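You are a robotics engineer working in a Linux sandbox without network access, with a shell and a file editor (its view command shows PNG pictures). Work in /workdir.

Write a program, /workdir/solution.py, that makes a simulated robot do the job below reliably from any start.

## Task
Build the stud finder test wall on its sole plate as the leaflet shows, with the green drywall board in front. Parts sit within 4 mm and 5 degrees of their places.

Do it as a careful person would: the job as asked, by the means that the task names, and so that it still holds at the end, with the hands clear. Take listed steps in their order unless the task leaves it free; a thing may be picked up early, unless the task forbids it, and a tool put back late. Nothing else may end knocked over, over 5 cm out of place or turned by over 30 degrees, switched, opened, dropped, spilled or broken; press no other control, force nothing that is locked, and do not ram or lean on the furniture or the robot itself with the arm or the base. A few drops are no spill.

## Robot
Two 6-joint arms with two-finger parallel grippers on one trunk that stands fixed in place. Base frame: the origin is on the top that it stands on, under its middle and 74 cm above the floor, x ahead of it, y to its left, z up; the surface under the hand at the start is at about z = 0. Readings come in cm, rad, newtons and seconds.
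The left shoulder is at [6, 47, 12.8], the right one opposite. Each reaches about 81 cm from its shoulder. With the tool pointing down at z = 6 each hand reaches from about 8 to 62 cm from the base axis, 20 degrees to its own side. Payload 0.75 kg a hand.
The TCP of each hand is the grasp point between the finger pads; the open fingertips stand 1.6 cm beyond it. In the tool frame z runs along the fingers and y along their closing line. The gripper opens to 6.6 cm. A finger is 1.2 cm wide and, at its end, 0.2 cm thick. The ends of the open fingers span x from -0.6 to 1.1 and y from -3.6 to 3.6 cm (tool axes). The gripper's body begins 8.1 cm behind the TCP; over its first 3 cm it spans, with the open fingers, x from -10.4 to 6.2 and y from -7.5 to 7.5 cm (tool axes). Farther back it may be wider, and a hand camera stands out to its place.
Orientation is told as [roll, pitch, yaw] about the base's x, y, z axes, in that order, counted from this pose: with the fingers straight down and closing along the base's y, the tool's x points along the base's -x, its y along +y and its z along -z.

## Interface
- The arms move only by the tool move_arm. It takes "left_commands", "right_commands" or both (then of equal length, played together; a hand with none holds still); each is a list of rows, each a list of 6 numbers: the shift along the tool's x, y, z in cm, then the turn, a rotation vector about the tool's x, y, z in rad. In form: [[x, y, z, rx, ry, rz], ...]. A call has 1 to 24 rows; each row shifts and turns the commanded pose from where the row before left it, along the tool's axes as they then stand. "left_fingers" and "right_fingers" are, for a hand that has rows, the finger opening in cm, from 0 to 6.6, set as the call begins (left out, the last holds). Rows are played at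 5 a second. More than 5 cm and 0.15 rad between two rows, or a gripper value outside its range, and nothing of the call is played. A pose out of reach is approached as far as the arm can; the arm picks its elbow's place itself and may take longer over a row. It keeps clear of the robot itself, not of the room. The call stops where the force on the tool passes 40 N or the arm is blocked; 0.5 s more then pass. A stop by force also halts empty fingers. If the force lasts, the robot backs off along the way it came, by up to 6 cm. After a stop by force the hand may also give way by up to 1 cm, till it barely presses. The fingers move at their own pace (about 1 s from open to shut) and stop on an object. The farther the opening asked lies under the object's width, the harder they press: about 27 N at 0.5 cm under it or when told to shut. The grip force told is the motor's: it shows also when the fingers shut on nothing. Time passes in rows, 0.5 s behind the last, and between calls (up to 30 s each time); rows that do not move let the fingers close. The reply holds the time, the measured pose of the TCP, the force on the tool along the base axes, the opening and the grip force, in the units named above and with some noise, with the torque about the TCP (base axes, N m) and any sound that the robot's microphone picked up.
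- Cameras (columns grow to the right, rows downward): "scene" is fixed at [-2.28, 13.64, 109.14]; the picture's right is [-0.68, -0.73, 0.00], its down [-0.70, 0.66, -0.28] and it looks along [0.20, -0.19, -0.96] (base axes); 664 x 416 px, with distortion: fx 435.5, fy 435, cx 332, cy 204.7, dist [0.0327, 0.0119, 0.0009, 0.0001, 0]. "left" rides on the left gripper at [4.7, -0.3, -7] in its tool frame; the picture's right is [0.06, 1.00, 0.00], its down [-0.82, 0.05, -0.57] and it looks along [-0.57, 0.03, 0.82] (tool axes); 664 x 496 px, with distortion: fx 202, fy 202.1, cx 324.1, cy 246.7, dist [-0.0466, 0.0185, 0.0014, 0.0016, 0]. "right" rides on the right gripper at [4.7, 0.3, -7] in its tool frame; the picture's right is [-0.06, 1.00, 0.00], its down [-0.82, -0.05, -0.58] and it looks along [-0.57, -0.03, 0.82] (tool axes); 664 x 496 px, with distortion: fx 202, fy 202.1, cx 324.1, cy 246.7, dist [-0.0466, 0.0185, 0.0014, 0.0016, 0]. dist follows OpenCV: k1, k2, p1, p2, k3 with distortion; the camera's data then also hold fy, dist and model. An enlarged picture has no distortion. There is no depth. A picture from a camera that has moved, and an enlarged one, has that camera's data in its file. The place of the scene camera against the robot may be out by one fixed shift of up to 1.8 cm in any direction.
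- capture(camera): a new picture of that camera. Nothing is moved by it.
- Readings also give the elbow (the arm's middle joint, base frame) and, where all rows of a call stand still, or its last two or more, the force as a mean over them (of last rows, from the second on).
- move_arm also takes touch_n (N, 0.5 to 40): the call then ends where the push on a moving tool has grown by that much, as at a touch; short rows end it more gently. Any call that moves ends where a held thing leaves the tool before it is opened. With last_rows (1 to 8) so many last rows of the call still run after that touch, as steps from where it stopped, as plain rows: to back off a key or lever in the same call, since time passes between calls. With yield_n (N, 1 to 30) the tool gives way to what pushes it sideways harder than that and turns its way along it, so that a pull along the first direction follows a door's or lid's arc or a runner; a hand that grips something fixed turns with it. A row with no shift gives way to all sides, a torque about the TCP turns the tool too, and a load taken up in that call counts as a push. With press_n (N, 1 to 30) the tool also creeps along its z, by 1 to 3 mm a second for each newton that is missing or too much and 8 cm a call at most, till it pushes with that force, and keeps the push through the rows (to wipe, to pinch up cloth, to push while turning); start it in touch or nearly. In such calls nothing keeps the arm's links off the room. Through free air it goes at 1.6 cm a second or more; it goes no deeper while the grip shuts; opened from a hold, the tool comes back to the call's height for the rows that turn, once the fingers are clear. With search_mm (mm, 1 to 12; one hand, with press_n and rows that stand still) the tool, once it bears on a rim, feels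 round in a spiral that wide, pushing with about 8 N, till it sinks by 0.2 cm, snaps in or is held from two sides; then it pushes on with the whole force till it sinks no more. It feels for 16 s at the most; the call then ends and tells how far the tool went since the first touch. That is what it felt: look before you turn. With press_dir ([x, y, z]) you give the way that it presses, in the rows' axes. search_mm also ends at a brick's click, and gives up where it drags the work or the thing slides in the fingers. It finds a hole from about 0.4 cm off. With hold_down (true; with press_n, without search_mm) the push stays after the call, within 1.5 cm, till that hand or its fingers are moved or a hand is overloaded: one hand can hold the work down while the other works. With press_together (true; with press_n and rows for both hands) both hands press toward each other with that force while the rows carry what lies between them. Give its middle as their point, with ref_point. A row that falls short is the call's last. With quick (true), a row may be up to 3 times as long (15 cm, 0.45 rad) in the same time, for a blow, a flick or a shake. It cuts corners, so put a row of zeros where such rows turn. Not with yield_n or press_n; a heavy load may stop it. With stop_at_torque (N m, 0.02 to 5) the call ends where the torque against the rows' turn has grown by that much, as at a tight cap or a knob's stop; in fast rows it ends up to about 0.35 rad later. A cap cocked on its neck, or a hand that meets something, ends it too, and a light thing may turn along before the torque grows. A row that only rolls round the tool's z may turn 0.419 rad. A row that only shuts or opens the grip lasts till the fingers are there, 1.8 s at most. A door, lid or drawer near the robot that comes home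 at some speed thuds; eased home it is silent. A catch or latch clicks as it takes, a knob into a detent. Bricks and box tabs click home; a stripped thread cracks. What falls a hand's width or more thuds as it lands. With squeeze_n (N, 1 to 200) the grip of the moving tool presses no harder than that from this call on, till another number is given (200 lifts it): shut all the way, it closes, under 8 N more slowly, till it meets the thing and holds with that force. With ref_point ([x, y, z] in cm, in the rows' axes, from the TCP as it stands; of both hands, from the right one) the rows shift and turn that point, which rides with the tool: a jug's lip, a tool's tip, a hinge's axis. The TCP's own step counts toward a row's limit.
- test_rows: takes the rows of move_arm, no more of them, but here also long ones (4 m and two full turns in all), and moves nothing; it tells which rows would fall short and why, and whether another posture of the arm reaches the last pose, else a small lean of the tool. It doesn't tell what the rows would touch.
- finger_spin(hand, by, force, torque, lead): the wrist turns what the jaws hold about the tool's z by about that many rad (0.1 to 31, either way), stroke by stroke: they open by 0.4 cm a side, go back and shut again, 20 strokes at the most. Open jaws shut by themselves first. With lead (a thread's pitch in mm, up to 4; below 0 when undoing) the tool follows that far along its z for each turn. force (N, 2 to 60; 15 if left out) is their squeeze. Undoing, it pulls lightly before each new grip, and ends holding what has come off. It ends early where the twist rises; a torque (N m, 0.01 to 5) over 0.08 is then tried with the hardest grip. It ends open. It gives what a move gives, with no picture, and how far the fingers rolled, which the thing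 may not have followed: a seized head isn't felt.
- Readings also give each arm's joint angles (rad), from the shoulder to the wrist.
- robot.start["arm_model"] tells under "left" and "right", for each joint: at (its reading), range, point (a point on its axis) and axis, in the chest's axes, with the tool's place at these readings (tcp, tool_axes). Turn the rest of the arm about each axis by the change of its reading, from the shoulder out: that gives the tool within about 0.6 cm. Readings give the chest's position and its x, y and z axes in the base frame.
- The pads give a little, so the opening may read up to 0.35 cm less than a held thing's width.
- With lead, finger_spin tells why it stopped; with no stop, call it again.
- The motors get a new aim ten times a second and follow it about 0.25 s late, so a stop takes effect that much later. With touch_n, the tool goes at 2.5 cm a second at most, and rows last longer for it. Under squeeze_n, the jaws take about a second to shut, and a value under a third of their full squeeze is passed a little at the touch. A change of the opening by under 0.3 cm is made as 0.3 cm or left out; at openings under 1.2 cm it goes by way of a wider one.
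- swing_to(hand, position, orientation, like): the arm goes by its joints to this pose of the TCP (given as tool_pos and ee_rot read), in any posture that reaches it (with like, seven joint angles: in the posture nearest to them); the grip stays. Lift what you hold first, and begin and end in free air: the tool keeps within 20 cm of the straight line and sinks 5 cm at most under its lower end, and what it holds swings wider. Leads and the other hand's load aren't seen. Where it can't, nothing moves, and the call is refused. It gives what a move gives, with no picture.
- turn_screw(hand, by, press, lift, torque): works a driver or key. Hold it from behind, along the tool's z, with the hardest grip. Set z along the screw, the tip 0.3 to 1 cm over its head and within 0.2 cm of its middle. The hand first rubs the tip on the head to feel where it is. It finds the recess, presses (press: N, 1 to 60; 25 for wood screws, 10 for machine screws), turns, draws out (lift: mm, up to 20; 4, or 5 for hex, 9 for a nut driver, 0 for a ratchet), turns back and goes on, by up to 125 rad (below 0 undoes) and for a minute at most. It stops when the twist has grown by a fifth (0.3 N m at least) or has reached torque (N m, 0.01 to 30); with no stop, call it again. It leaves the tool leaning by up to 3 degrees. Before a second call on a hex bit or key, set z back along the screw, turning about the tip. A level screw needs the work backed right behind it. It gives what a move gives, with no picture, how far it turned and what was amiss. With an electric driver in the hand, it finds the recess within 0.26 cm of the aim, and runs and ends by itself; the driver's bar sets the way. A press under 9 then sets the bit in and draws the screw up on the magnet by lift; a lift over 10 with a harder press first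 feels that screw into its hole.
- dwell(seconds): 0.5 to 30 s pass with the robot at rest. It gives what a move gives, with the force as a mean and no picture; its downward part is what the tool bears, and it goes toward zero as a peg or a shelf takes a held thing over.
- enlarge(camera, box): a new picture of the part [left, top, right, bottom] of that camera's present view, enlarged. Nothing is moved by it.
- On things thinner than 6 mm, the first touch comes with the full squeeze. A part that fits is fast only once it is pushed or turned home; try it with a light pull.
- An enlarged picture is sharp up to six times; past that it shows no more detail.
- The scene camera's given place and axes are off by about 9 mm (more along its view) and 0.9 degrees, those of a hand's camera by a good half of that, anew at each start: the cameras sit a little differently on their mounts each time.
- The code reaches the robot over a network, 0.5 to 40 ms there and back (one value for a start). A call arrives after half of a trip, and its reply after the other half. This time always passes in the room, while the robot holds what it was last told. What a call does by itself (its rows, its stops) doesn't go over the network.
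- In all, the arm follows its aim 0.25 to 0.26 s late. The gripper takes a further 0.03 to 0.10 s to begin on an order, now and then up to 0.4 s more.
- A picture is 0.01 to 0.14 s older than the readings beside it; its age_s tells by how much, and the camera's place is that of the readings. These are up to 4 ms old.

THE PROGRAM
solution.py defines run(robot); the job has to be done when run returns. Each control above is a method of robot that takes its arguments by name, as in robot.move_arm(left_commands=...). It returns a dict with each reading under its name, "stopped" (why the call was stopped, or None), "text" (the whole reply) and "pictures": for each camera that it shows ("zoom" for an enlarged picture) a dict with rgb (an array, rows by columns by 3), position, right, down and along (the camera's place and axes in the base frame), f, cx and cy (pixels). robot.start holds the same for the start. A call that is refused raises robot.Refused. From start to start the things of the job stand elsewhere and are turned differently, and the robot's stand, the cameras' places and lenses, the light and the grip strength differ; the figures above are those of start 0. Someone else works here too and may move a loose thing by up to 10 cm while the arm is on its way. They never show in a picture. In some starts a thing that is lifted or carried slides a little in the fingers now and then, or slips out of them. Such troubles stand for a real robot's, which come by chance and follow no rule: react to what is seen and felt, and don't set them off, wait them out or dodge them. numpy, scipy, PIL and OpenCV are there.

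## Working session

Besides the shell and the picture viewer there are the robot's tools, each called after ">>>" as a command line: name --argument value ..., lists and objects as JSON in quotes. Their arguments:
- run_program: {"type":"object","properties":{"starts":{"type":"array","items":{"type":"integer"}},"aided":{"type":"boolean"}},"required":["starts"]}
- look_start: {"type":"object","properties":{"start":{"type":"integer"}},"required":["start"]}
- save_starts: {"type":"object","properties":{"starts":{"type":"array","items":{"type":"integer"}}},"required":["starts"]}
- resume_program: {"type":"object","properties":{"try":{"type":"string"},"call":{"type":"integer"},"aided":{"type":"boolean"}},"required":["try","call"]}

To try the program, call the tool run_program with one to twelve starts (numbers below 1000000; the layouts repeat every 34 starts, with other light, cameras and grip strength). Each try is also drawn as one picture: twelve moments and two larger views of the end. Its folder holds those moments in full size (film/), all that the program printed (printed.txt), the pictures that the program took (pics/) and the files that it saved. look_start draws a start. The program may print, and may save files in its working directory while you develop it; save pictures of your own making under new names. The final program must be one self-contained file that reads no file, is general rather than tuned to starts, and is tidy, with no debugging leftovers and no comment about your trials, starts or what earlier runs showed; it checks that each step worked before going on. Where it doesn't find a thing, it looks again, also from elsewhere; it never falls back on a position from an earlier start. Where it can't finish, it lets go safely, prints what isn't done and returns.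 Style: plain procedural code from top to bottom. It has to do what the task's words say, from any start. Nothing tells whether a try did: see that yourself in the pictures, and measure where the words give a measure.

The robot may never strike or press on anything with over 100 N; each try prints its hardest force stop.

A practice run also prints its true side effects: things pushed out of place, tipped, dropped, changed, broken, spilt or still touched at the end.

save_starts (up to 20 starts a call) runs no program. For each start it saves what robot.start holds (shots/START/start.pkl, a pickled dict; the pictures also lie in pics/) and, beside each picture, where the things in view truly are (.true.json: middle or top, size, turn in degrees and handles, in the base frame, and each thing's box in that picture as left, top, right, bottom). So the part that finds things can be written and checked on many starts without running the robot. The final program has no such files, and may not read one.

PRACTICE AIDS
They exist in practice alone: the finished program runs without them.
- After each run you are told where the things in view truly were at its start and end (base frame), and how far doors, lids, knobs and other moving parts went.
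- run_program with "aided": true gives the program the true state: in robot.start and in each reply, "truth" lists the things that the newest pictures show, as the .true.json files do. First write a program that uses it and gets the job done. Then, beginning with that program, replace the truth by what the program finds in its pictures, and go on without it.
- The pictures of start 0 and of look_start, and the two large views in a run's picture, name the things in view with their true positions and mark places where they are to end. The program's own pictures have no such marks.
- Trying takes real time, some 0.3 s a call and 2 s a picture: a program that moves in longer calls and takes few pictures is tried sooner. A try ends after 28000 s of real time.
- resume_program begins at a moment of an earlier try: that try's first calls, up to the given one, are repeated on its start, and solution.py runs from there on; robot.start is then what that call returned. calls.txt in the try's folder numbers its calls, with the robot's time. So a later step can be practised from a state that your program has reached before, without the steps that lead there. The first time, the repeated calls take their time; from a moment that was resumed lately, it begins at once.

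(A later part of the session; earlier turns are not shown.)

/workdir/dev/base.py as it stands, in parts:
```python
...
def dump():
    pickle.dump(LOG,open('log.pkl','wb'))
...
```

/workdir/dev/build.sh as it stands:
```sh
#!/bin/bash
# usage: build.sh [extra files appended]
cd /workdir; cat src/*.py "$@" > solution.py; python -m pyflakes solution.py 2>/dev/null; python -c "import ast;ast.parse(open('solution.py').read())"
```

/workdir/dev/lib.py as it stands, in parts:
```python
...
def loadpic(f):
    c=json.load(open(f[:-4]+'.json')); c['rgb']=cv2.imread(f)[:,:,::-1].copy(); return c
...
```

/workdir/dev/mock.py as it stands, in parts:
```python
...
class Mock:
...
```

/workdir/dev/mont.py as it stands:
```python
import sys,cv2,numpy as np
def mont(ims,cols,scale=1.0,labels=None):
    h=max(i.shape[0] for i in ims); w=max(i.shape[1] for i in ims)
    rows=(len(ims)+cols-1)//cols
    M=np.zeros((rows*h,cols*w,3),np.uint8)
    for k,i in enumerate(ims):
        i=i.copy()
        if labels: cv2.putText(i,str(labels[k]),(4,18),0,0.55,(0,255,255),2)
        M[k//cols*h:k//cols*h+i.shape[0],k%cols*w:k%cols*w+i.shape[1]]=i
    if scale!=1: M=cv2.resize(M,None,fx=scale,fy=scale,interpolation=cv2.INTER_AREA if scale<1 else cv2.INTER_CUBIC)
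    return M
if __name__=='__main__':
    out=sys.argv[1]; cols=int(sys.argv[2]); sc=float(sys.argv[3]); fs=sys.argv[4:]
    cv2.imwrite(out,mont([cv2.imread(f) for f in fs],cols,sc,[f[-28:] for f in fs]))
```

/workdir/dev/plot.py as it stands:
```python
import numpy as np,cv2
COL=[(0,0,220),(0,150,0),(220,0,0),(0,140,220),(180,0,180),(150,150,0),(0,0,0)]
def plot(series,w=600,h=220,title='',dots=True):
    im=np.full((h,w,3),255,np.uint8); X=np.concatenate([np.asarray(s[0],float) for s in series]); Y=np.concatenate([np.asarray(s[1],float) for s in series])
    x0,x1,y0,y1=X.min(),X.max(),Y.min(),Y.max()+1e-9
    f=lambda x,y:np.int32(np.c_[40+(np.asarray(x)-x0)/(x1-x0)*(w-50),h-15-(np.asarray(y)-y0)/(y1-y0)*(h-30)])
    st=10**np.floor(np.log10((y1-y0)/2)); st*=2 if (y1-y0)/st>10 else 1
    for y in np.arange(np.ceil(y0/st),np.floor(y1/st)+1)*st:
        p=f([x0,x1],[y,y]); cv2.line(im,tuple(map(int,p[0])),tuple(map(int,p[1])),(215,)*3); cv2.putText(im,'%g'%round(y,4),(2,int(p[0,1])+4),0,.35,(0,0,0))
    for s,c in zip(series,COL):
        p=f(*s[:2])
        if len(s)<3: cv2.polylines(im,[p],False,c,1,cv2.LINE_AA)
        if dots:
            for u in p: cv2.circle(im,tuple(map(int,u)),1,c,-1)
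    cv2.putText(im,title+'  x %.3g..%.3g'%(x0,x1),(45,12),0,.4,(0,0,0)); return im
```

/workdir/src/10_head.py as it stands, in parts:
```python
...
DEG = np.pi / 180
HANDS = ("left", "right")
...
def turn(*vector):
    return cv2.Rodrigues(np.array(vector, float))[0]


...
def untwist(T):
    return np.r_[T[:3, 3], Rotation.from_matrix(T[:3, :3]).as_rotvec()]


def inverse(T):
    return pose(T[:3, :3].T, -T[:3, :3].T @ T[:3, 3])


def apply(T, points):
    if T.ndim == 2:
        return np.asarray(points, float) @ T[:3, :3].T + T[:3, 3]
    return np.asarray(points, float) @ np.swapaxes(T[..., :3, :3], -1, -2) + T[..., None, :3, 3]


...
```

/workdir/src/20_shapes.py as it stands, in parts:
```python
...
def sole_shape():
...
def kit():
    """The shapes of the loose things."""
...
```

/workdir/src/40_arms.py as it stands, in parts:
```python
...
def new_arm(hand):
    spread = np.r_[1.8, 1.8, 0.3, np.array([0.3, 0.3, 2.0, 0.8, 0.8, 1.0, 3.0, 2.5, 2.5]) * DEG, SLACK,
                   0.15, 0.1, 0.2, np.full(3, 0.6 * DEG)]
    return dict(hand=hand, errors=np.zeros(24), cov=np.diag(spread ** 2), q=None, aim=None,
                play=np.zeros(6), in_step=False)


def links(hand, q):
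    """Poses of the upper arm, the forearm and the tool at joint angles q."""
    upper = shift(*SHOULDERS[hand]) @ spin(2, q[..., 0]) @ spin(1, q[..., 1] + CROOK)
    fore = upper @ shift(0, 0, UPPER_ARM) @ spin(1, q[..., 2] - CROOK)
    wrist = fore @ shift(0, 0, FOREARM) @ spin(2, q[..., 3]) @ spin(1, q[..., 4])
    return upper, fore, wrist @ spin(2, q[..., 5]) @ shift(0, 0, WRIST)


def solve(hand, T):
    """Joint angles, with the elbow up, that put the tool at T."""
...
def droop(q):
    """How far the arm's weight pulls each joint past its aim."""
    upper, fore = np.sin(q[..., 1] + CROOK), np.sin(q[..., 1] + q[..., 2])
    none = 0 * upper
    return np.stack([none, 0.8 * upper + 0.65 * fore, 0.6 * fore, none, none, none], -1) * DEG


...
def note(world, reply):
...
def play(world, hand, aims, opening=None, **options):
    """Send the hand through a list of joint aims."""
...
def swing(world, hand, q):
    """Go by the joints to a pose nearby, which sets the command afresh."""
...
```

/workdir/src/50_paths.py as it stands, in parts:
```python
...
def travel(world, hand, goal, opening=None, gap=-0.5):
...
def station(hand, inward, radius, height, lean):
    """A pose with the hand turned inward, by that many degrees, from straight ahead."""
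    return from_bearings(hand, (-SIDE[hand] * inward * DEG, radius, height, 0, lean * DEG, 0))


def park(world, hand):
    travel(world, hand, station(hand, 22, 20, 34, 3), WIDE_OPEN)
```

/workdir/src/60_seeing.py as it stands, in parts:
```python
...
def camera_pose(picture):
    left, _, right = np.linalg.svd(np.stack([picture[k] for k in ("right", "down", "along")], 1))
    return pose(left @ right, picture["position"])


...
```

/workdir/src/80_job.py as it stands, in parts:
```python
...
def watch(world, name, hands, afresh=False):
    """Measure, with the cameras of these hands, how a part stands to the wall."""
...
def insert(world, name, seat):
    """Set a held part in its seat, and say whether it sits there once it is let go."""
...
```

```bash
cd /workdir/runs/012_start2; ls; cut -c1-165 log.txt | sed 's/  */ /g' | head -75
```

```text
calls.txt
film
film.png
log.txt
moves.pkl
pics
printed.txt
snap
solution.py
[7 p1] ROUTE left [-1.3 25.8 32.96 -0. -0.04 -0. ] [-0.96 20. 34. -0. 0.14 -0. ] [-1.3 -0.26 1.5 -0. 1.93 0. ] [-0.96 -0.54 1.69 -0. 1.85 0
[16 p5] ROUTE right [ 1.31 25.77 32.99 -0. -0.04 0. ] [ 0.96 20. 34. 0. 0.14 0. ] [ 1.31 -0.26 1.5 0. 1.93 -0. ] [ 0.96 -0.54 1.69 0. 1.85 
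[23 p8] STOCK {'leaflet': (61.3, 1.6, 1.1), 'top plate': (27.1, 34.0, 0.9), 'drywall board': (41.0, -36.6, 7.4), 'plywood board': (46.7, -34.4, 7.3), 'pine stud 1': 
[23 p8] CHOOSE pine stud 1 right lean 28 pad [0. 0. 9.8] to [ 30.44 -14.2 1.3 ] True t=81
[26 p9] sight True moved [ 0.05 -0.02 -0.52] m 80/106 | true [19.6 11.7 6.7] est-true [-0.77 -0.58 0. ] tilt 0
[30 p10] sight True moved [-0.05 0.05 -0.12] m 80/106 | true [19.6 11.7 6.7] est-true [-0.79 -0.59 0.01] tilt 0
[34 p11] sight True moved [-0.07 0.07 -0.12] m 71/96 | true [19.6 11.7 6.7] est-true [-0.85 -0.59 0.01] tilt 0
[41 p11] PICK True opening 3.71
[45 p11] post left eye-work [-21. -1.97 18.67]
[47 p13] watch * foot [ 0.03 -0.17 4.69] lean [-0.2 0.73] yaw 0.3 m 130/178 sole 276/279 | true [ 30.9 -13.7 12.3] est-true [-0.55 -0.52 0.34] tilt 1
[48 p13] steer 3.30 (1) foot [0.14 0.07 3.43] lean [-0.15 0.03] yaw -0.2 F [1.2 0. 1.9]
[50 p15] watch foot [0.04 0.08 3.16] lean [0.6 0.08] yaw -0.1 m 86/86 sole 188/198 | true [ 31.1 -13.8 11. ] est-true [-0.57 -0.52 0.1 ] tilt 0
[53 p15] steer 2.45 (3) foot [-0.02 -0.05 2.3 ] lean [0.01 0.04] yaw -0.3 F [-2. -2.3 -2.1]
[55 p17] watch foot [ 0.03 -0.03 2.26] lean [-0.1 0.03] yaw -0.2 m 84/84 sole 194/207 | true [ 31. -13.8 10.1] est-true [-0.58 -0.42 0.11] tilt 1
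[56 p17] steer 1.30 (1) foot [-0.13 -0.02 1.47] lean [0.01 0.2 ] yaw -0.1 F [0.8 1. 2.5]
[58 p19] watch foot [-0.03 -0.02 1.44] lean [-0.31 0.17] yaw -0.0 m 68/68 sole 199/212 | true [ 31. -13.7 9.3] est-true [-0.55 -0.44 0.09] tilt 1
[59 p19] steer -0.20 (1) foot [-0.1 -0.03 -0.03] lean [-0.05 0.04] yaw 0.1 F [-0.3 -0.2 7.9]
[64 p20] watch * foot [-0.06 0. 0.14] lean [-0.14 -0.04] yaw 0.2 m 75/91 sole 173/173 | true [ 31. -13.8 7.9] est-true [-0.56 -0.33 0.19] tilt 0
[66 p20] INSERTED pine stud 1 True
[66 p20] CHOOSE pine stud 2 left lean 10 pad [0. 0. 9.8] to [30.28 7.63 1.3 ] True t=164
[68 p21] sight True moved [ 0.11 -0.06 -0.15] m 92/110 | true [43.2 14.1 6.7] est-true [-0.8 -0.07 -0.03] tilt 0
[71 p22] sight True moved [-0.03 0.02 -0.16] m 80/106 | true [43.2 14.1 6.7] est-true [-0.76 -0.07 -0.03] tilt 0
[73 p23] sight True moved [-0.02 0.04 -0.08] m 74/106 | true [43.2 14.1 6.7] est-true [-0.71 -0.08 -0.02] tilt 0
[77 p23] PICK True opening 3.71
[80 p23] post right eye-work [ 24.34 -10.66 22.77]
[82 p25] watch * foot [-0.11 0.03 4.91] lean [-0.08 -0.1 ] yaw -0.2 m 149/206 sole 311/320 | true [31. 7.9 12.6] est-true [-0.7 -0.15 0.26] tilt 0
[85 p25] steer 3.30 (3) foot [-0.04 -0.26 3.03] lean [0.12 0.34] yaw 0.1 F [-1.5 2. -3.3]
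[87 p27] watch foot [ 0.08 -0.26 2.83] lean [-0.06 0.38] yaw 0.2 m 98/102 sole 202/206 | true [30.8 7.7 10.7] est-true [-0.74 -0.15 0.08] tilt 0
[94 p27] steer 2.45 (7) foot [-0.1 -0. 2.5] lean [0.14 0.07] yaw 0.4 F [-2.4 1.5 -3.5]
[96 p29] watch foot [-0.01 0.01 2.49] lean [0.13 0.11] yaw 0.3 m 97/101 sole 199/207 | true [31. 7.8 10.4] est-true [-0.69 -0.18 0.04] tilt 0
[98 p29] steer 1.30 (2) foot [0.42 0.16 1.94] lean [-1.25 -0.36] yaw 0.2 F [ 2. -3. 13.8]
[100 p31] watch foot [0.29 0.13 1.84] lean [-0.06 -0.09] yaw 0.0 m 100/102 sole 199/210 | true [31.1 7.5 9.9] est-true [-0.69 -0.15 -0.11] tilt 0
[105 p31] steer 2.45 (5) foot [0.04 0.1 2.7 ] lean [-0.32 -0.01] yaw 0.1 F [ 1.1 -0.2 1.3]
[107 p33] watch foot [0.37 0.07 2.89] lean [-1.4 0.03] yaw 0.3 m 94/101 sole 204/212 | true [31.1 7.6 10.7] est-true [-0.74 -0.18 0.14] tilt 1
[110 p33] steer 2.45 (3) foot [ 0.01 -0.03 2.4 ] lean [0.17 0.06] yaw -0.2 F [-4.8 5.9 -3.7]
[112 p35] watch foot [0.06 0.06 2.36] lean [0.18 0.01] yaw -0.3 m 97/102 sole 199/207 | true [31.1 7.7 10.3] est-true [-0.75 -0.15 0.01] tilt 0
[114 p35] steer 1.30 (2) foot [0.56 0.2 1.95] lean [-1.45 -0.5 ] yaw 0.0 F [ 1.1 -2.3 13.9]
[116 p37] watch foot [0.43 0.15 1.78] lean [-0.1 -0.04] yaw -0.0 m 88/92 sole 203/213 | true [31.1 7.3 9.9] est-true [-0.67 -0.09 -0.17] tilt 0
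[122 p37] steer 2.45 (6) foot [ 0.01 -0.03 2.58] lean [-0.11 0.06] yaw 0.1 F [-1.8 1. -4.4]
[124 p39] watch foot [0.48 0.03 2.78] lean [-2.22 -0.06] yaw 0.1 m 94/101 sole 201/211 | true [31. 7.6 10.7] est-true [-0.69 -0.19 0.03] tilt 2
[126 p39] steer 2.45 (2) foot [-0.06 0.07 2.53] lean [0.12 0.09] yaw -0.0 F [-4.5 7.7 -2.1]
[128 p41] watch foot [0.04 0.11 2.54] lean [0.09 0.06] yaw 0.0 m 95/102 sole 198/205 | true [31.1 7.7 10.4] est-true [-0.7 -0.12 0.09] tilt 0
[130 p41] steer 1.30 (2) foot [0.48 0.27 1.92] lean [-1.25 -0.82] yaw 0.1 F [ 1.2 -3.7 14.4]
[132 p43] watch foot [0.42 0.23 1.92] lean [-0.39 -0.57] yaw 0.1 m 96/101 sole 204/214 | true [31.2 7.4 9.9] est-true [-0.75 -0.14 -0.03] tilt 1
[135 p43] steer 2.45 (3) foot [-0.06 0. 2.35] lean [0.3 0.07] yaw -0.0 F [-0.6 1.2 -3.6]
[137 p45] watch foot [0.2 0.09 2.42] lean [-0.66 -0.24] yaw 0.1 m 96/101 sole 199/208 | true [31.1 7.7 10.3] est-true [-0.75 -0.2 0.07] tilt 1
[140 p45] steer 2.45 (3) foot [0.05 0.02 2.52] lean [-0.03 -0.01] yaw -0.2 F [ 0.2 -0.2 1. ]
[142 p47] watch foot [0.14 0.07 2.52] lean [-0.07 -0.07] yaw -0.2 m 96/101 sole 198/207 | true [31.1 7.7 10.4] est-true [-0.75 -0.21 0.07] tilt 0
[142 p47] steer 2.45 (0) foot [0.14 0.07 2.52] lean [-0.07 -0.07] yaw -0.2 F [ 0.2 -0.2 1. ]
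[144 p49] watch foot [0.14 0.07 2.52] lean [-0.02 -0.06] yaw -0.3 m 95/101 sole 198/207 | true [31.1 7.7 10.4] est-true [-0.76 -0.21 0.07] tilt 0
[145 p49] steer 1.30 (1) foot [-0.01 -0.01 1.35] lean [ 0.03 -0.13] yaw -0.3 F [0.3 0.1 2. ]
[147 p51] watch foot [0.01 0.04 1.3 ] lean [ 0.35 -0.17] yaw -0.3 m 74/81 sole 204/214 | true [31. 7.7 9.2] est-true [-0.69 -0.13 0.05] tilt 0
[148 p51] steer -0.20 (1) foot [-0.02 -0.06 -0.08] lean [0.21 0.04] yaw -0.1 F [0. 0.1 8.3]
[153 p52] watch * foot [ 0.05 -0.05 0.14] lean [-0.08 0.13] yaw -0.3 m 80/105 sole 220/223 | true [31. 7.8 7.9] est-true [-0.75 -0.22 0.19] tilt 0
[154 p52] INSERTED pine stud 2 True
[154 p52] CHOOSE steel stud left lean 20 pad [0. 0. 9.8] to [30.36 -3.29 1.3 ] True t=285
[156 p53] sight True moved [-0.08 -0.05 -0.14] m 89/106 | true [40.2 22. 6.7] est-true [-0.64 -0.17 -0.02] tilt 0
[160 p54] sight True moved [-0.03 0.03 -0.15] m 76/106 | true [40.2 22. 6.7] est-true [-0.61 -0.14 -0.02] tilt 0
[163 p55] sight True moved [-0.02 -0. -0.04] m 70/99 | true [40.2 22. 6.7] est-true [-0.6 -0.14 -0.02] tilt 0
[169 p55] PICK True opening 3.76
[173 p55] post right eye-work [21.05 -4.8 28.71]
[175 p57] watch * foot [0.23 0.15 4.12] lean [0.39 0.04] yaw -0.5 m 151/202 sole 285/289 | true [31.2 -3.3 11.8] est-true [-0.67 -0.26 0.27] tilt 0
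[176 p57] steer 3.30 (1) foot [0.1 0.1 3.2] lean [-0.05 -0.11] yaw -0.1 F [ 5. -11.2 -0.3]
[178 p59] watch foot [0.28 0.11 3.03] lean [-0.59 -0.08] yaw -0.4 m 95/98 sole 212/235 | true [31.1 -3.2 10.9] est-true [-0.63 -0.3 0.08] tilt 0
[181 p59] steer 2.45 (3) foot [0.04 0. 2.57] lean [-0.13 -0.19] yaw 0.3 F [-3.3 7.3 -3. ]
[183 p61] watch foot [0.18 0.02 2.6 ] lean [-0.09 -0.22] yaw 0.2 m 96/98 sole 212/235 | true [31. -3.2 10.5] est-true [-0.64 -0.25 0.05] tilt 0
[183 p61] steer 2.45 (0) foot [0.18 0.02 2.6 ] lean [-0.09 -0.22] yaw 0.2 F [-3.3 7.3 -3. ]
[185 p63] watch foot [0.18 0.02 2.6 ] lean [-0.09 -0.19] yaw 0.2 m 97/97 sole 211/235 | true [31. -3.2 10.5] est-true [-0.64 -0.26 0.05] tilt 0
[185 p63] steer 2.45 (0) foot [0.18 0.02 2.6 ] lean [-0.09 -0.19] yaw 0.2 F [-3.3 7.3 -3. ]
[187 p65] watch foot [0.19 0.02 2.6 ] lean [-0.07 -0.2 ] yaw 0.1 m 94/97 sole 211/235 | true [31. -3.2 10.5] est-true [-0.64 -0.27 0.05] tilt 0
[189 p65] steer 1.30 (2) foot [0.44 0.23 1.98] lean [-0.97 -0.51] yaw 0.1 F [ 2. -1.6 10.2]
[191 p67] watch foot [0.35 0.16 2. ] lean [ 0.03 -0.03] yaw 0.2 m 94/97 sole 198/226 | true [31.2 -3.4 9.9] est-true [-0.68 -0.24 0.05] tilt 0
[199 p67] steer 2.45 (8) foot [ 0.11 -0.04 2.42] lean [-0.3 -0.12] yaw 0.1 F [ 3.7 -4.8 0.4]
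[201 p69] watch foot [0.59 0.05 2.42] lean [-2.49 -0.54] yaw 0.4 m 95/98 sole 206/231 | true [31. -3.3 10.3] est-true [-0.65 -0.3 0.07] tilt 2
[203 p69] steer 2.45 (2) foot [-0.06 0.07 2.49] lean [0.33 0.06] yaw 0.0 F [-5. 9.7 -3.7]
```

```bash
cd /workdir/dev; cat > mv1.py <<'E'
from lib import *
d=sys.argv[1]; a,b=map(int,sys.argv[2:4]); M=pickle.load(open(d+'/moves.pkl','rb')); last={}
for c,h,aims,q,pl,F in M:
    if h in last and a<=c<=b:
        la,lq=last[h]; print(c,h[0],len(aims),'daim',(aims[-1]-la)/DEG,'dq',(q-lq)/DEG,'lag',(aims[-1]+droop(q)-q)/DEG,'Fz %.0f'%F[2])
    last[h]=(aims[-1],q)
E
python mv1.py ../runs/012_start2 79 114 | sed 's/  */ /g'; python - <<'E'
import sys; sys.path.insert(0,'/workdir/dev')
from lib import *
d='/workdir/runs/012_start2'
for f in sorted(glob.glob(d+'/snap/*watch.pkl'))[4:22]:
    w,p,ex=pickle.load(open(f,'rb')); a=w['arms']['left']; c=json.load(open(sorted(glob.glob(d+'/pics/%03d_*.json'%(p+1)))[0]))
    q=solve('left',camera_pose(c)@inverse(a['told mount'])); print(f[-14:-10],(q-a['q'])/DEG,end=' | ')
E
```

```text
79 l 16 daim [ -0.29 -3.81 29.56 -0.18 -26.17 2.83] dq [ -0.15 -4.17 29.47 -0.21 -25.92 2.84] lag [-0.4 -0.57 0.71 0.02 -0.48 0.11] Fz 1
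80 r 22 daim [ 41.83 13.09 23.03 3.1 -77.51 -4.29] dq [ 40.9 12.74 22.11 3.56 -76.98 -4.17] lag [ 0.66 0.36 0.3 -0.43 -0.29 0.34] Fz 3
83 l 6 daim [-0.14 1.45 1.84 -0.14 -2.58 -0.01] dq [-0.23 0.3 2.04 -0.05 -2.83 0.07] lag [-0.31 0.59 0.51 -0.07 -0.23 0.03] Fz 2
84 l 3 daim [ 0.05 0.47 -0.05 -0.09 0.2 -0.05] dq [-0.06 0.61 0.35 0.13 0.21 -0.27] lag [-0.19 0.44 0.11 -0.29 -0.25 0.25] Fz -1
85 l 3 daim [ 0.35 -0.95 -0.52 -0.22 -0.01 0.22] dq [-0. -0.1 0.06 -0.41 -0.24 0.01] lag [ 0.16 -0.41 -0.47 -0.1 -0.02 0.46] Fz -3
88 l 4 daim [ 0.08 1.28 0.77 0.3 -0.64 0.3 ] dq [ 0.02 0.49 -0.17 0.04 -0.07 0.55] lag [ 0.22 0.39 0.47 0.15 -0.59 0.21] Fz 1
89 l 3 daim [ 0.06 -0.96 0.38 0.26 -0.56 -0.25] dq [ 0. -0.02 0.33 0.55 -0.91 -0.05] lag [ 0.28 -0.55 0.52 -0.14 -0.24 0.01] Fz 1
90 l 3 daim [ 0.06 -0.15 0.05 -0.29 0.35 -0.2 ] dq [-0.04 -0.04 0.06 0.1 0.05 -0.18] lag [ 0.38 -0.65 0.5 -0.53 0.06 -0. ] Fz 0
91 l 3 daim [ 0.1 -0.11 -0.02 -0.39 0.3 -0.01] dq [ 0.17 -0.04 0.14 -0.71 0.32 0.14] lag [ 0.31 -0.72 0.34 -0.21 0.04 -0.16] Fz -1
92 l 2 daim [-0.07 -0.07 -0.54 0.32 -0.02 -0.16] dq [ 0.01 -0.02 0.01 -0. 0.01 0.01] lag [ 0.24 -0.77 -0.21 0.1 0.02 -0.32] Fz -2
93 l 2 daim [-0.08 -0.05 -0.17 0.32 -0.03 -0.16] dq [-0.04 -0.05 -0.1 0.74 0.07 -0.41] lag [ 0.2 -0.76 -0.28 -0.32 -0.08 -0.07] Fz -3
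94 l 3 daim [-0.04 0. -0.07 -0.42 -0.1 0.25] dq [-0.01 -0.03 -0.12 -0.34 0.11 -0.13] lag [ 0.17 -0.72 -0.23 -0.4 -0.29 0.32] Fz -4
97 l 10 daim [-0.02 1.41 2.13 -0.17 -2.22 0.68] dq [ 0.18 0.08 1.07 -0.68 -2.06 0.86] lag [-0.03 0.61 0.83 0.11 -0.44 0.14] Fz 10
98 l 6 daim [-0.19 0.41 0.55 0.51 -0.14 -0.17] dq [-0.05 -0.24 0.42 0.07 -0.59 -0.06] lag [-0.17 1.25 0.96 0.56 0. 0.03] Fz 14
101 l 4 daim [ 0.06 -1.57 -0.84 -0.06 0.92 0.05] dq [-0.04 -0.1 0.1 0.63 0.77 0.02] lag [-0.07 -0.22 0.01 -0.13 0.16 0.06] Fz -1
102 l 4 daim [ 0.1 -0.52 -0.39 -0.69 0.16 0.03] dq [ 0.03 -0.04 -0.08 -0.52 0.49 0.1 ] lag [ 0.01 -0.7 -0.3 -0.3 -0.17 -0.01] Fz -4
103 l 3 daim [ 0.07 -0.47 -0.31 -0.17 -0.33 -0.07] dq [-0.08 -0.14 -0.49 -0.19 -0.07 -0.14] lag [ 0.16 -1.03 -0.12 -0.27 -0.42 0.07] Fz -4
104 l 3 daim [ 0.23 -0.33 0.56 0.02 -0.25 0.08] dq [ 0.07 -0.59 0.05 -0.04 -0.58 0.29] lag [ 0.32 -0.78 0.39 -0.21 -0.09 -0.14] Fz -0
105 l 3 daim [ 0.09 0.95 0.13 0.07 0.33 -0.21] dq [ 0.28 0.06 -0.03 -0.14 0.43 -0.06] lag [ 0.13 0.11 0.55 -0. -0.19 -0.28] Fz 1
108 l 5 daim [-0.62 0.77 -1.06 1.01 0.81 -0.48] dq [-0.11 0.42 -0.04 0.97 0.46 -0.63] lag [-0.38 0.47 -0.47 0.04 0.16 -0.14] Fz -1
109 l 3 daim [-0.31 0.36 -0.46 0.04 0.36 0.14] dq [-0.44 0.36 -0.52 0.29 0.61 -0.15] lag [-0.24 0.48 -0.41 -0.22 -0.09 0.15] Fz -1
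110 l 3 daim [ 0.4 0.01 0.06 -0.26 -0.24 0.29] dq [ 0.07 0.19 -0.14 -0.23 -0.05 0.38] lag [ 0.08 0.3 -0.21 -0.25 -0.29 0.07] Fz -4
113 l 9 daim [-0.02 0.47 1.99 -0.09 -2.15 -0.09] dq [ 0.04 0.16 0.65 -0.47 -1.72 0.04] lag [ 0.03 0.6 1.12 0.13 -0.72 -0.07] Fz 12
114 l 6 daim [-0.05 0.12 0.98 0.38 -0.42 -0.13] dq [ 0.02 -0.52 0.89 -0.08 -1.11 0.07] lag [-0.05 1.23 1.22 0.58 -0.03 -0.27] Fz 14
0063 [ -26.97   35.72  -82.66   30.91   82.44 -200.38] | Traceback (most recent call last):
  File "<stdin>", line 5, in <module>
IndexError: list index out of range
```

```bash
cd /workdir/dev; ls ../runs/012_start2/pics | wc -l; ls ../runs/012_start2/pics | sed -n '7,30p' | tr '\n' ' '; ls ../runs/012_start2/pics | tail -4; du -sh ../runs/012_start2; grep -c -e capture -e enlarge ../runs/012_start2/calls.txt; tail -1 ../runs/012_start2/log.txt; ls ../runs/012_start2/snap | wc -l; df -h /workdir | tail -1
```

```text
356
009_left.json 009_left.png 012_left.json 012_left.png 014_left.json 014_left.png 017_left.json 017_left.png 020_right.json 020_right.png 023_right.json 023_right.png 025_right.json 025_right.png 028_right.json 028_right.png 033_right.json 033_right.png 038_right.json 038_right.png 042_right.json 042_right.png 059_zoom.json 059_zoom.png 550_zoom.json
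550_zoom.png
551_zoom.json
551_zoom.png
79M	../runs/012_start2
175
[505 p175] END t=851
106
/dev/vda        252G  2.3G   79G   3% /
```

```bash
cd /workdir/dev; cat >> lib.py <<'E'
def pics_of(d): return sorted([f for f in glob.glob(d+'/pics/*.png') if '/000_' not in f],key=lambda f:int(f.split('/')[-1].split('_')[0]))
class Replay:
    def __init__(s,d,p): s.fs=pics_of(d); s.p=p
    def capture(s,camera): s.p+=1; return dict(pictures={camera:loadpic(s.fs[s.p-1])})
    def enlarge(s,camera,box): s.p+=1; return dict(pictures={'zoom':loadpic(s.fs[s.p-1])})
def load_snap(f):
    d=f.split('/snap/')[0]; w,p,ex=pickle.load(open(f,'rb')); K=dict(kit(),**{'sole plate':sole_shape()})
    for n,t in w['things'].items():
        if n in K: t['shape']=K[n]
    for h,a in w['arms'].items(): a['picture']=loadpic(f'{d}/pics/000_{h}.png')
    w['robot']=Replay(d,p); return w,ex
E
python - <<'E'
import sys; sys.path.insert(0,'/workdir/dev')
from lib import *
d='/workdir/runs/012_start2'; P=pics_of(d)
for f in sorted(glob.glob(d+'/snap/*watch.pkl'))[5:34]:
    w,p,ex=pickle.load(open(f,'rb')); a=w['arms']['left']; c=json.load(open(P[p][:-3]+'json'))
    q=solve('left',camera_pose(c)@inverse(a['told mount'])); print(f[-14:-10],(q-a['q'])/DEG,end=' | ')
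E
sed -n 80,125p ../runs/012_start2/calls.txt | tr '\n' ';'
```

```text
0080 [-0.04  0.15 -0.22 -0.06  0.08 -0.03] | 0085 [-0.03  0.19 -0.32  0.01  0.15 -0.03] | 0094 [-0.01  0.17 -0.25 -0.04  0.09  0.07] | 0098 [-0.04  0.1  -0.15 -0.04 -0.04  0.01] | 0105 [-0.07  0.14 -0.22  0.12  0.06 -0.2 ] | 0110 [-0.04  0.19 -0.27  0.03  0.06 -0.02] | 0114 [-0.06  0.2  -0.29  0.06  0.05 -0.09] | 0122 [ 0.01  0.18 -0.28 -0.07  0.08  0.08] | 0126 [-0.    0.13 -0.22 -0.03  0.04 -0.02] | 0130 [-0.02  0.16 -0.29 -0.02  0.13 -0.02] | 0135 [-0.02  0.12 -0.18  0.02  0.03 -0.06] | 0140 [-0.03  0.16 -0.24 -0.01 -0.02 -0.02] | 0142 [-0.03  0.17 -0.25 -0.01 -0.   -0.02] | 0145 [ 0.02  0.13 -0.18 -0.08 -0.02  0.04] | 0152 [ -57.48   87.38  -83.21   35.42   31.64 -120.22] | 0173 [-0.02  0.26 -0.39 -0.02  0.06 -0.05] | 0176 [-0.04  0.18 -0.35  0.01  0.12 -0.07] | 0181 [-0.07  0.25 -0.42  0.06  0.13 -0.08] | 0183 [-0.07  0.24 -0.42  0.06  0.12 -0.08] | 0185 [-0.08  0.26 -0.46  0.07  0.14 -0.09] | 0189 [-0.05  0.16 -0.29 -0.    0.05 -0.04] | 0199 [-0.02  0.2  -0.34  0.02  0.12  0.02] | 0203 [-0.04  0.14 -0.24  0.03  0.06 -0.03] | 0207 [-0.03  0.14 -0.24  0.03  0.02 -0.07] | 0212 [ 0.01  0.23 -0.39 -0.02  0.18 -0.03] | 0217 [-0.07  0.19 -0.3   0.08 -0.   -0.14] | 0220 [-0.07  0.18 -0.28  0.08 -0.02 -0.11] | 0223 [-0.01  0.26 -0.49 -0.01  0.23 -0.04] | 0232 [ -52.41   83.92  -82.36   17.98   27.61 -136.73] | 80 182.8 s move_arm;81 182.8 s enlarge;82 183.0 s enlarge;83 185.6 s move_arm;84 186.8 s move_arm;85 187.9 s move_arm;86 188.0 s enlarge;87 188.2 s enlarge;88 189.6 s move_arm;89 190.8 s move_arm;90 191.9 s move_arm;91 193.1 s move_arm;92 194.0 s move_arm;93 195.0 s move_arm;94 196.1 s move_arm;95 196.2 s enlarge;96 196.3 s enlarge;97 199.0 s move_arm;98 200.8 s move_arm;99 200.8 s enlarge;100 201.0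 s enlarge;101 202.5 s move_arm;102 203.8 s move_arm;103 205.0 s move_arm;104 206.1 s move_arm;105 207.3 s move_arm;106 207.3 s enlarge;107 207.5 s enlarge;108 209.2 s move_arm;109 210.3 s move_arm;110 211.5 s move_arm;111 211.5 s enlarge;112 211.7 s enlarge;113 214.2 s move_arm;114 215.9 s move_arm;115 216.0 s enlarge;116 216.1 s enlarge;117 217.6 s move_arm;118 219.0 s move_arm;119 220.1 s move_arm;120 221.1 s move_arm;121 222.0 s move_arm;122 223.0 s move_arm;123 223.0 s enlarge;124 223.2 s enlarge;125 225.3 s move_arm;
```

```bash
cd /workdir/dev; python - <<'E'
from lib import *
np.set_printoptions(precision=3)
for d in ('/workdir/runs/012_start2','/workdir/runs/012_start16'):
  P=pics_of(d); o={h:[] for h in HANDS}
  for f in sorted(glob.glob(d+'/snap/*watch.pkl')):
    w,p,ex=pickle.load(open(f,'rb'))
    for k,h in enumerate(ex[0][1]):
        a=w['arms'][h]; c=json.load(open(P[p+k][:-3]+'json'))
        o[h].append(untwist(inverse(links(h,a['q'])[2])@camera_pose(c)@inverse(a['told mount']))*[1,1,1,57.3,57.3,57.3])
  for h in HANDS: x=np.array(o[h]); print(h,w['arms'][h]['told mount'][:3,3],'mean',x.mean(0),'sd',x.std(0),'max',abs(x-x.mean(0)).max(0))
E
sed -n 76,400p ../runs/012_start2/log.txt | cut -c1-165 | sed 's/  */ /g' | grep -v "sight" | awk '/CHOOSE/{n=0} {n++; if(n<16||/INSERTED|post/)print}' | sed 's/| true [^]]*]//' | tail -62
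```

```text
left [ 4.755 -0.34  -7.036] mean [-0.083  0.014  0.023  0.005 -0.028 -0.001] sd [0.035 0.029 0.019 0.047 0.037 0.031] max [0.153 0.085 0.048 0.108 0.077 0.084]
right [ 4.671  0.268 -7.04 ] mean [ 0.045 -0.024  0.012 -0.012  0.019 -0.03 ] sd [0.016 0.017 0.016 0.035 0.04  0.032] max [0.049 0.035 0.056 0.091 0.12  0.078]
left [ 4.666 -0.282 -7.051] mean [ 0.057  0.074  0.023 -0.009  0.085  0.056] sd [0.045 0.027 0.019 0.046 0.038 0.032] max [0.106 0.084 0.068 0.113 0.098 0.07 ]
right [ 4.53   0.329 -6.701] mean [-0.089 -0.027  0.022  0.068  0.056 -0.02 ] sd [0.019 0.028 0.021 0.031 0.039 0.04 ] max [0.039 0.056 0.047 0.061 0.102 0.075]
[234 p82] CHOOSE top plate left lean 12 pad [0. 0. 1.15] to [30.36 -3.29 13. ] True t=404
[245 p85] PICK True opening 4.52
[250 p85] post right eye-work [20.5 -4.73 18.39]
[252 p87] watch * foot [0.49 0.12 3.57] lean [ 1.02 -0.43] yaw -0.0 m 278/311 sole 164/164  est-true [-0.72 -0.4 0.27] tilt 1
[254 p87] steer 2.90 (2) foot [-0.01 0.06 2.88] lean [ 0.16 -0.27] yaw -0.0 F [ 6.4 -11.3 2.1]
[256 p89] watch foot [0.04 0.02 2.88] lean [ 0.11 -0.39] yaw -0.0 m 280/308 sole 162/162  est-true [-0.72 -0.43 0.28] tilt 0
[258 p89] steer 2.05 (2) foot [0.11 0.01 2.05] lean [-0.47 -0.23] yaw -0.0 F [ 2.4 -4.2 1.6]
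[260 p91] watch foot [ 0.15 -0.06 2.06] lean [-0.49 -0.22] yaw -0.0 m 279/309 sole 163/163  est-true [-0.7 -0.43 0.26] tilt 0
[262 p91] steer 0.90 (2) foot [-0.18 -0.03 0.66] lean [0.36 0.35] yaw 0.1 F [-1.4 0. -1.3]
[264 p93] watch foot [-0.15 -0.13 0.68] lean [0.31 0.38] yaw 0.1 m 286/308 sole 158/158  est-true [-0.66 -0.44 0.28] tilt 1
[266 p93] steer -0.20 (2) foot [ 0.05 0.11 -0.2 ] lean [-0.35 -0.28] yaw -0.1 F [ 4.1 -7.7 6.8]
[272 p94] watch * foot [ 0.07 -0.01 -0.21] lean [-0.12 -0.32] yaw -0.0 m 216/237 sole 161/161  est-true [-0.65 -0.45 0.29] tilt 0
[273 p94] INSERTED top plate True
[273 p94] CHOOSE copper pipe left lean 28 pad [ 0. 0. 13.8] to [30.32 2.17 1.3 ] True t=480
[290 p97] PICK True opening 1.46
[296 p97] post right eye-work [ 17.23 -15.54 25.74]
[298 p99] watch * foot [ 0.27 -0.14 15.99] lean [-0.18 0.39] m 97/131 sole 305/312  est-true [-0.76 -0.28 0.39] tilt 1
[300 p99] steer 14.80 (2) foot [-0.18 -0.08 14.63] lean [0.66 0.21] F [ 0.1 1.4 -4.3]
[302 p101] watch foot [-0.12 -0.07 14.68] lean [0.63 0.25] m 70/71 sole 100/106  est-true [-0.72 -0.3 0.38] tilt 1
[308 p101] steer 13.95 (6) foot [ 0. -0.01 14. ] lean [ 0.38 -0.13] F [-2.9 7.2 -5.3]
[310 p103] watch foot [ 0.14 0.02 13.99] lean [ 0.26 -0.22] m 69/71 sole 112/112  est-true [-0.78 -0.31 0.29] tilt 0
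[311 p103] steer 12.80 (1) foot [ 0.2 0.02 12.9 ] lean [ 0.19 -0.12] F [ 3.7 -8.5 3.2]
[313 p105] watch foot [ 0.22 0.06 12.9 ] lean [ 0.4 -0.03] m 58/58 sole 130/130  est-true [-0.72 -0.3 0.3 ] tilt 0
[314 p105] steer 3.50 (1) foot [ 0.08 -0.04 3.73] lean [-0. -0.07] F [ 3.9 -5.8 1. ]
[315 p105] post right eye-work [ 19.34 -17.85 22.39]
[317 p107] watch * foot [ 0.03 -0.08 3.69] lean [0.26 0.14] m 66/89 sole 312/317  est-true [-0.73 -0.3 0.29] tilt 0
[318 p107] steer 3.30 (1) foot [ 0.06 -0. 3.44] lean [ 0. -0.13] F [-2. 3.1 0.9]
[320 p109] watch foot [0.12 0.05 3.41] lean [-0.03 -0.16] m 27/28 sole 186/197  est-true [-0.74 -0.25 0.21] tilt 0
[337 p114] INSERTED copper pipe True
[337 p114] CHOOSE white pipe right lean 20 pad [ 0. 0. 13.8] to [30.39 -7.12 1.3 ] True t=587
[349 p117] PICK True opening 2.36
[353 p117] post left eye-work [-37.62 -5.29 31.76]
[355 p119] watch * foot [-0.27 0.32 16.11] lean [ 1.52 -0.24] m 103/132 sole 264/264  est-true [-0.72 -0.45 0.4 ] tilt 1
[357 p119] steer 14.80 (2) foot [ 0.14 -0.04 14.6 ] lean [0.17 0.11] F [4.6 7.6 4.4]
[359 p121] watch foot [ 0.19 -0.05 14.48] lean [0.09 0.16] m 88/89 sole 158/159  est-true [-0.63 -0.42 0.28] tilt 1
[363 p121] steer 13.95 (4) foot [ 0.08 0. 14.01] lean [ 0.45 -0.13] F [ 0.2 0. -3.4]
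[365 p123] watch foot [ 0.18 0.01 13.94] lean [-0.15 0.1 ] m 69/88 sole 163/163  est-true [-0.58 -0.37 0.24] tilt 0
[368 p123] steer 13.95 (3) foot [ 0.12 -0.01 13.98] lean [ 0.25 -0.03] F [3.6 5.8 3.4]
[370 p125] watch foot [ 0.18 -0.06 13.98] lean [ 0.49 -0.16] m 68/86 sole 161/161  est-true [-0.69 -0.47 0.18] tilt 0
[376 p125] steer 13.95 (6) foot [ 0.03 0.01 13.94] lean [ 0.35 -0.06] F [4.8 7.1 5.4]
[378 p127] watch foot [ 0.02 0.01 13.94] lean [ 0.36 -0.09] m 67/86 sole 160/160  est-true [-0.61 -0.39 0.24] tilt 0
[379 p127] steer 12.80 (1) foot [ 0.05 -0.08 12.82] lean [ 0.44 -0.12] F [3.6 7.3 3.3]
[381 p129] watch foot [ 0.17 -0.13 12.8 ] lean [-0.12 0.26] m 61/71 sole 171/171  est-true [-0.7 -0.47 0.2 ] tilt 0
[382 p129] steer 3.50 (1) foot [ 0.08 -0.17 3.77] lean [ 0.36 -0.01] F [2.8 5.3 1.5]
[384 p129] post left eye-work [-20.18 -16.98 22.81]
[427 p142] INSERTED white pipe True
[427 p142] CHOOSE blue conduit right lean 10 pad [ 0. 0. 13.8] to [ 30.42 -10.76 1.3 ] True t=732
[437 p145] PICK True opening 1.46
[440 p145] post left eye-work [-23.34 -18.43 27.97]
[442 p147] watch * foot [-0.23 0.44 16.1 ] lean [ 1.09 -0.6 ] m 105/120 sole 343/347  est-true [-0.53 -0.48 0.3 ] tilt 1
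[444 p147] steer 14.80 (2) foot [ 0.15 -0.02 14.85] lean [-0.04 -0.23] F [-2.1 -3.2 -2.7]
[446 p149] watch foot [ 0.2 -0.02 14.84] lean [ 0.17 -0.27] m 78/78 sole 147/147  est-true [-0.54 -0.49 0.24] tilt 0
[452 p149] steer 13.95 (6) foot [ 0. -0.08 14.09] lean [-0.03 -0.05] F [-4.9 -7. -5.5]
[454 p151] watch foot [ 0.08 -0.07 14.1 ] lean [ 0.1 -0.07] m 80/80 sole 159/159  est-true [-0.56 -0.46 0.3 ] tilt 0
[454 p151] steer 13.95 (0) foot [ 0.08 -0.07 14.1 ] lean [ 0.1 -0.07] F [-4.9 -7. -5.5]
[456 p153] watch foot [ 0.08 -0.06 14.11] lean [ 0.12 -0.1 ] m 80/80 sole 159/159  est-true [-0.55 -0.46 0.31] tilt 0
[456 p153] steer 13.95 (0) foot [ 0.08 -0.06 14.11] lean [ 0.12 -0.1 ] F [-4.9 -7. -5.5]
[458 p155] watch foot [ 0.07 -0.06 14.11] lean [ 0.15 -0.1 ] m 80/80 sole 159/159  est-true [-0.55 -0.46 0.31] tilt 0
[460 p155] steer 12.80 (2) foot [-0.27 0.24 13.26] lean [ 0.96 -0.9 ] F [3.6 5. 7.8]
[462 p157] watch foot [-0.16 0.24 13.22] lean [ 0.7 -0.7] m 66/66 sole 156/159  est-true [-0.54 -0.49 0.22] tilt 1
[464 p157] steer 13.95 (2) foot [ 0.02 -0.06 14.02] lean [-0.25 -0.02] F [-3.3 -5.5 -4. ]
[477 p163] post left eye-work [-20.45 -16.27 22.04]
```

```bash
cd /workdir; cat > dev/x_step.py <<'E'
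def run(robot):
    import pickle
    world = dict(robot=robot, arms={h: new_arm(h) for h in HANDS}, things={})
    note(world, robot.start); log=[]
    hand='left'; arm=world['arms'][hand]
    swing(world, hand, arm["q"] + (0, -0.22, 0.06, 0, 0.06, 0)); park(world, hand)
    travel(world, hand, station(hand,45,46,27,15))
    for j in range(5):
        for d in [0.07]*16+[-0.07]*26+[0.07]*20:
            play(world,hand,[arm['aim']+np.eye(6)[j]*d*DEG]); log.append((j,arm['aim'],arm['q']))
    for j in range(5):
        for d in [0.35,0,0.35,0,0.35,0,-.35,0,-.35,0,-.35,0,-.35,0,-.35,0,.35,0,.35,0]:
            play(world,hand,[arm['aim']+np.eye(6)[j]*d*DEG]); log.append((10+j,arm['aim'],arm['q']))
    pickle.dump(log,open('step.pkl','wb'))
E
dev/build.sh dev/x_step.py; cd dev; python - <<'E'
import lib,os
from lib import *
from mock import Mock
os.chdir('/tmp/mk'); exec(open('/workdir/dev/x_step.py').read(),lib.__dict__); r=Mock(2); lib.run(r); print(r.calls)
E
```

```text
414
```

>>> run_program --starts '[2]' --aided true

```text
start 2: the program ran to its end; ended at 318 s after 414 calls; force stops 0; side effects: none; picture: runs/013_start2/film.png
truly, at the start (base frame, cm): pine stud middle [43.2, 14.1, 6.7], turned -80.0 degrees; steel stud middle [40.2, 22.0, 6.7], turned -76.0 degrees; pine stud middle [19.6, 11.7, 6.7], turned -98.0 degrees; top plate middle [28.0, 34.0, 0.9], turned -178.0 degrees; copper pipe middle [19.4, -13.4, 8.5], turned -102.0 degrees; white pipe middle [18.1, -19.8, 8.5], turned -102.0 degrees; blue conduit middle [16.8, -26.2, 8.5], turned -102.0 degrees; drywall board middle [41.4, -36.3, 7.3], turned -68.0 degrees; plywood board middle [47.0, -34.0, 7.3], turned -68.0 degrees; board stand middle [44.2, -35.1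, 1.3], turned -68.0 degrees; pipe block middle [18.1, -19.8, 1.5], turned -102.0 degrees; test wall leaflet middle [61.3, 1.6, 13.3], turned -93.0 degrees; sanding block middle [67.0, -33.0, 1.5], turned -98.0 degrees
truly, at the end (base frame, cm): pine stud middle [43.2, 14.1, 6.7], turned -80.0 degrees; steel stud middle [40.2, 22.0, 6.7], turned -76.0 degrees; pine stud middle [19.6, 11.7, 6.7], turned -98.0 degrees; top plate middle [28.0, 34.0, 0.9], turned -178.0 degrees; copper pipe middle [19.4, -13.4, 8.5], turned -102.0 degrees; white pipe middle [18.1, -19.8, 8.5], turned -102.0 degrees; blue conduit middle [16.8, -26.2, 8.5], turned -102.0 degrees; drywall board middle [41.4, -36.3, 7.3], turned -68.0 degrees; plywood board middle [47.0, -34.0, 7.3], turned -68.0 degrees; board stand middle [44.2, -35.1, 1.3], turned -68.0 degrees; pipe block middle [18.1, -19.8, 1.5], turned -102.0 degrees; test wall leaflet middle [61.3, 1.6, 13.3], turned -93.0 degrees; sanding block middle [67.0, -33.0, 1.5], turned -98.0 degrees
```

```bash
cd /workdir/dev; cat > st1.py <<'E'
from lib import *
from plot import plot
L=pickle.load(open('/workdir/runs/013_start2/step.pkl','rb')); ims=[]
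for j in range(5):
    for k in (j,10+j):
        A=np.array([l[1] for l in L if l[0]==k])/DEG; Q=np.array([l[2] for l in L if l[0]==k])/DEG; n=np.arange(len(A))
        ims.append(plot([(n,A[:,j]-A[0,j])]+[(n,Q[:,j]-A[0,j]-(droop(Q*DEG)/DEG)[:,j])]+[(n,Q[:,i]-Q[0,i]) for i in range(6) if i!=j],w=700 if k<10 else 400,h=190,title='joint %d'%j))
cv2.imwrite('/tmp/m1.png',np.vstack([np.hstack(ims[i:i+2]) for i in range(0,10,2)]))
E
python st1.py
```

```text
(no output)
```

View /tmp/m1.png

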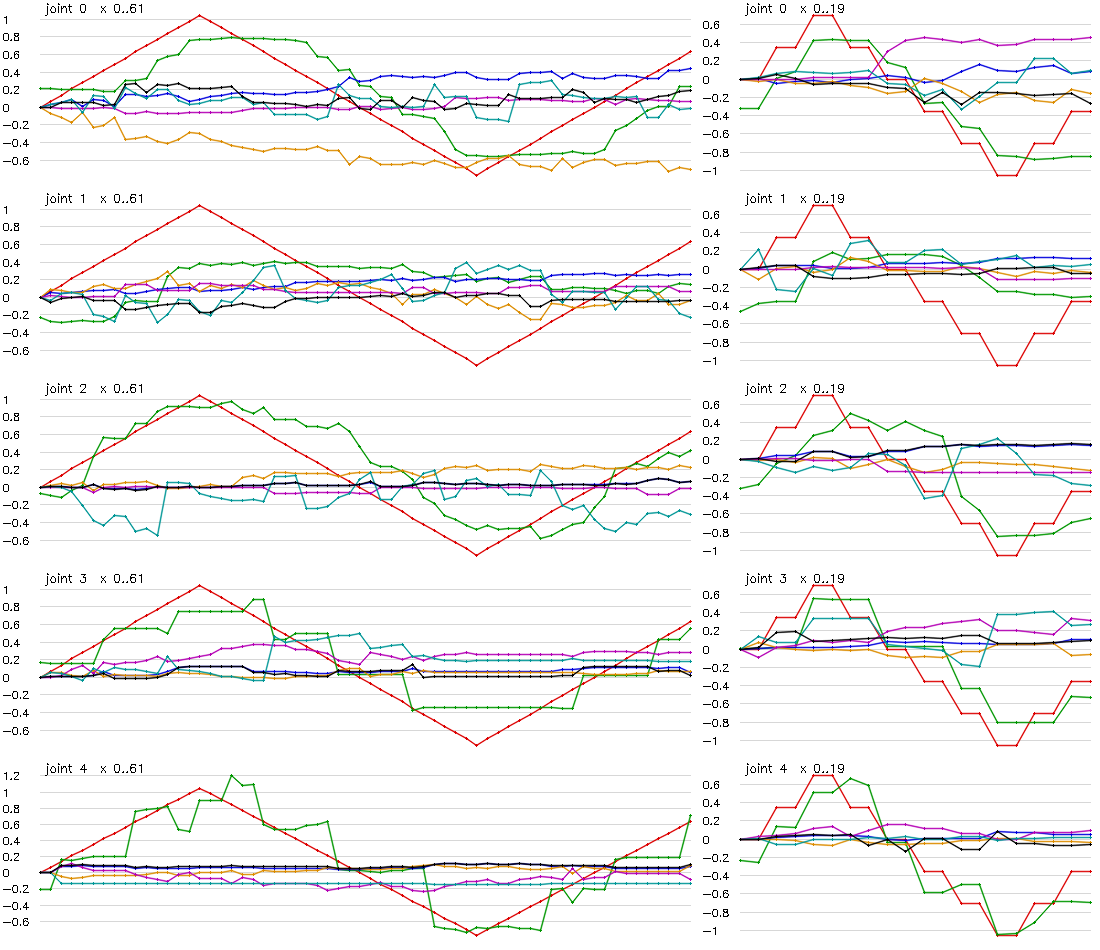

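```bash
cd /workdir/dev; cat > st2.py <<'E'
from lib import *
from plot import plot
L=pickle.load(open('/workdir/runs/013_start2/step.pkl','rb')); ims=[]
T0=links('left',L[0][2])[2]; foot=apply(inverse(T0),T0[:3,3]-(0,0,14)); az=L[0][2][0]; R=turn(0,0,az)
for j in range(5):
    for k in (j,10+j):
        F=np.array([apply(links('left',l[2])[2],foot) for l in L if l[0]==k])@R; A=np.array([apply(links('left',l[1])[2],foot) for l in L if l[0]==k])@R; n=np.arange(len(F)); F=(F-F[0])*10; A=(A-A[0])*10
        ims.append(plot([(n,F[:,i]) for i in range(3)],w=700 if k<10 else 400,h=190,title='joint %d  red radial, green tang, blue z (mm)'%j))
cv2.imwrite('/tmp/m1.png',np.vstack([np.hstack(ims[i:i+2]) for i in range(0,10,2)]))
E
python st2.py
```

```text
(no output)
```

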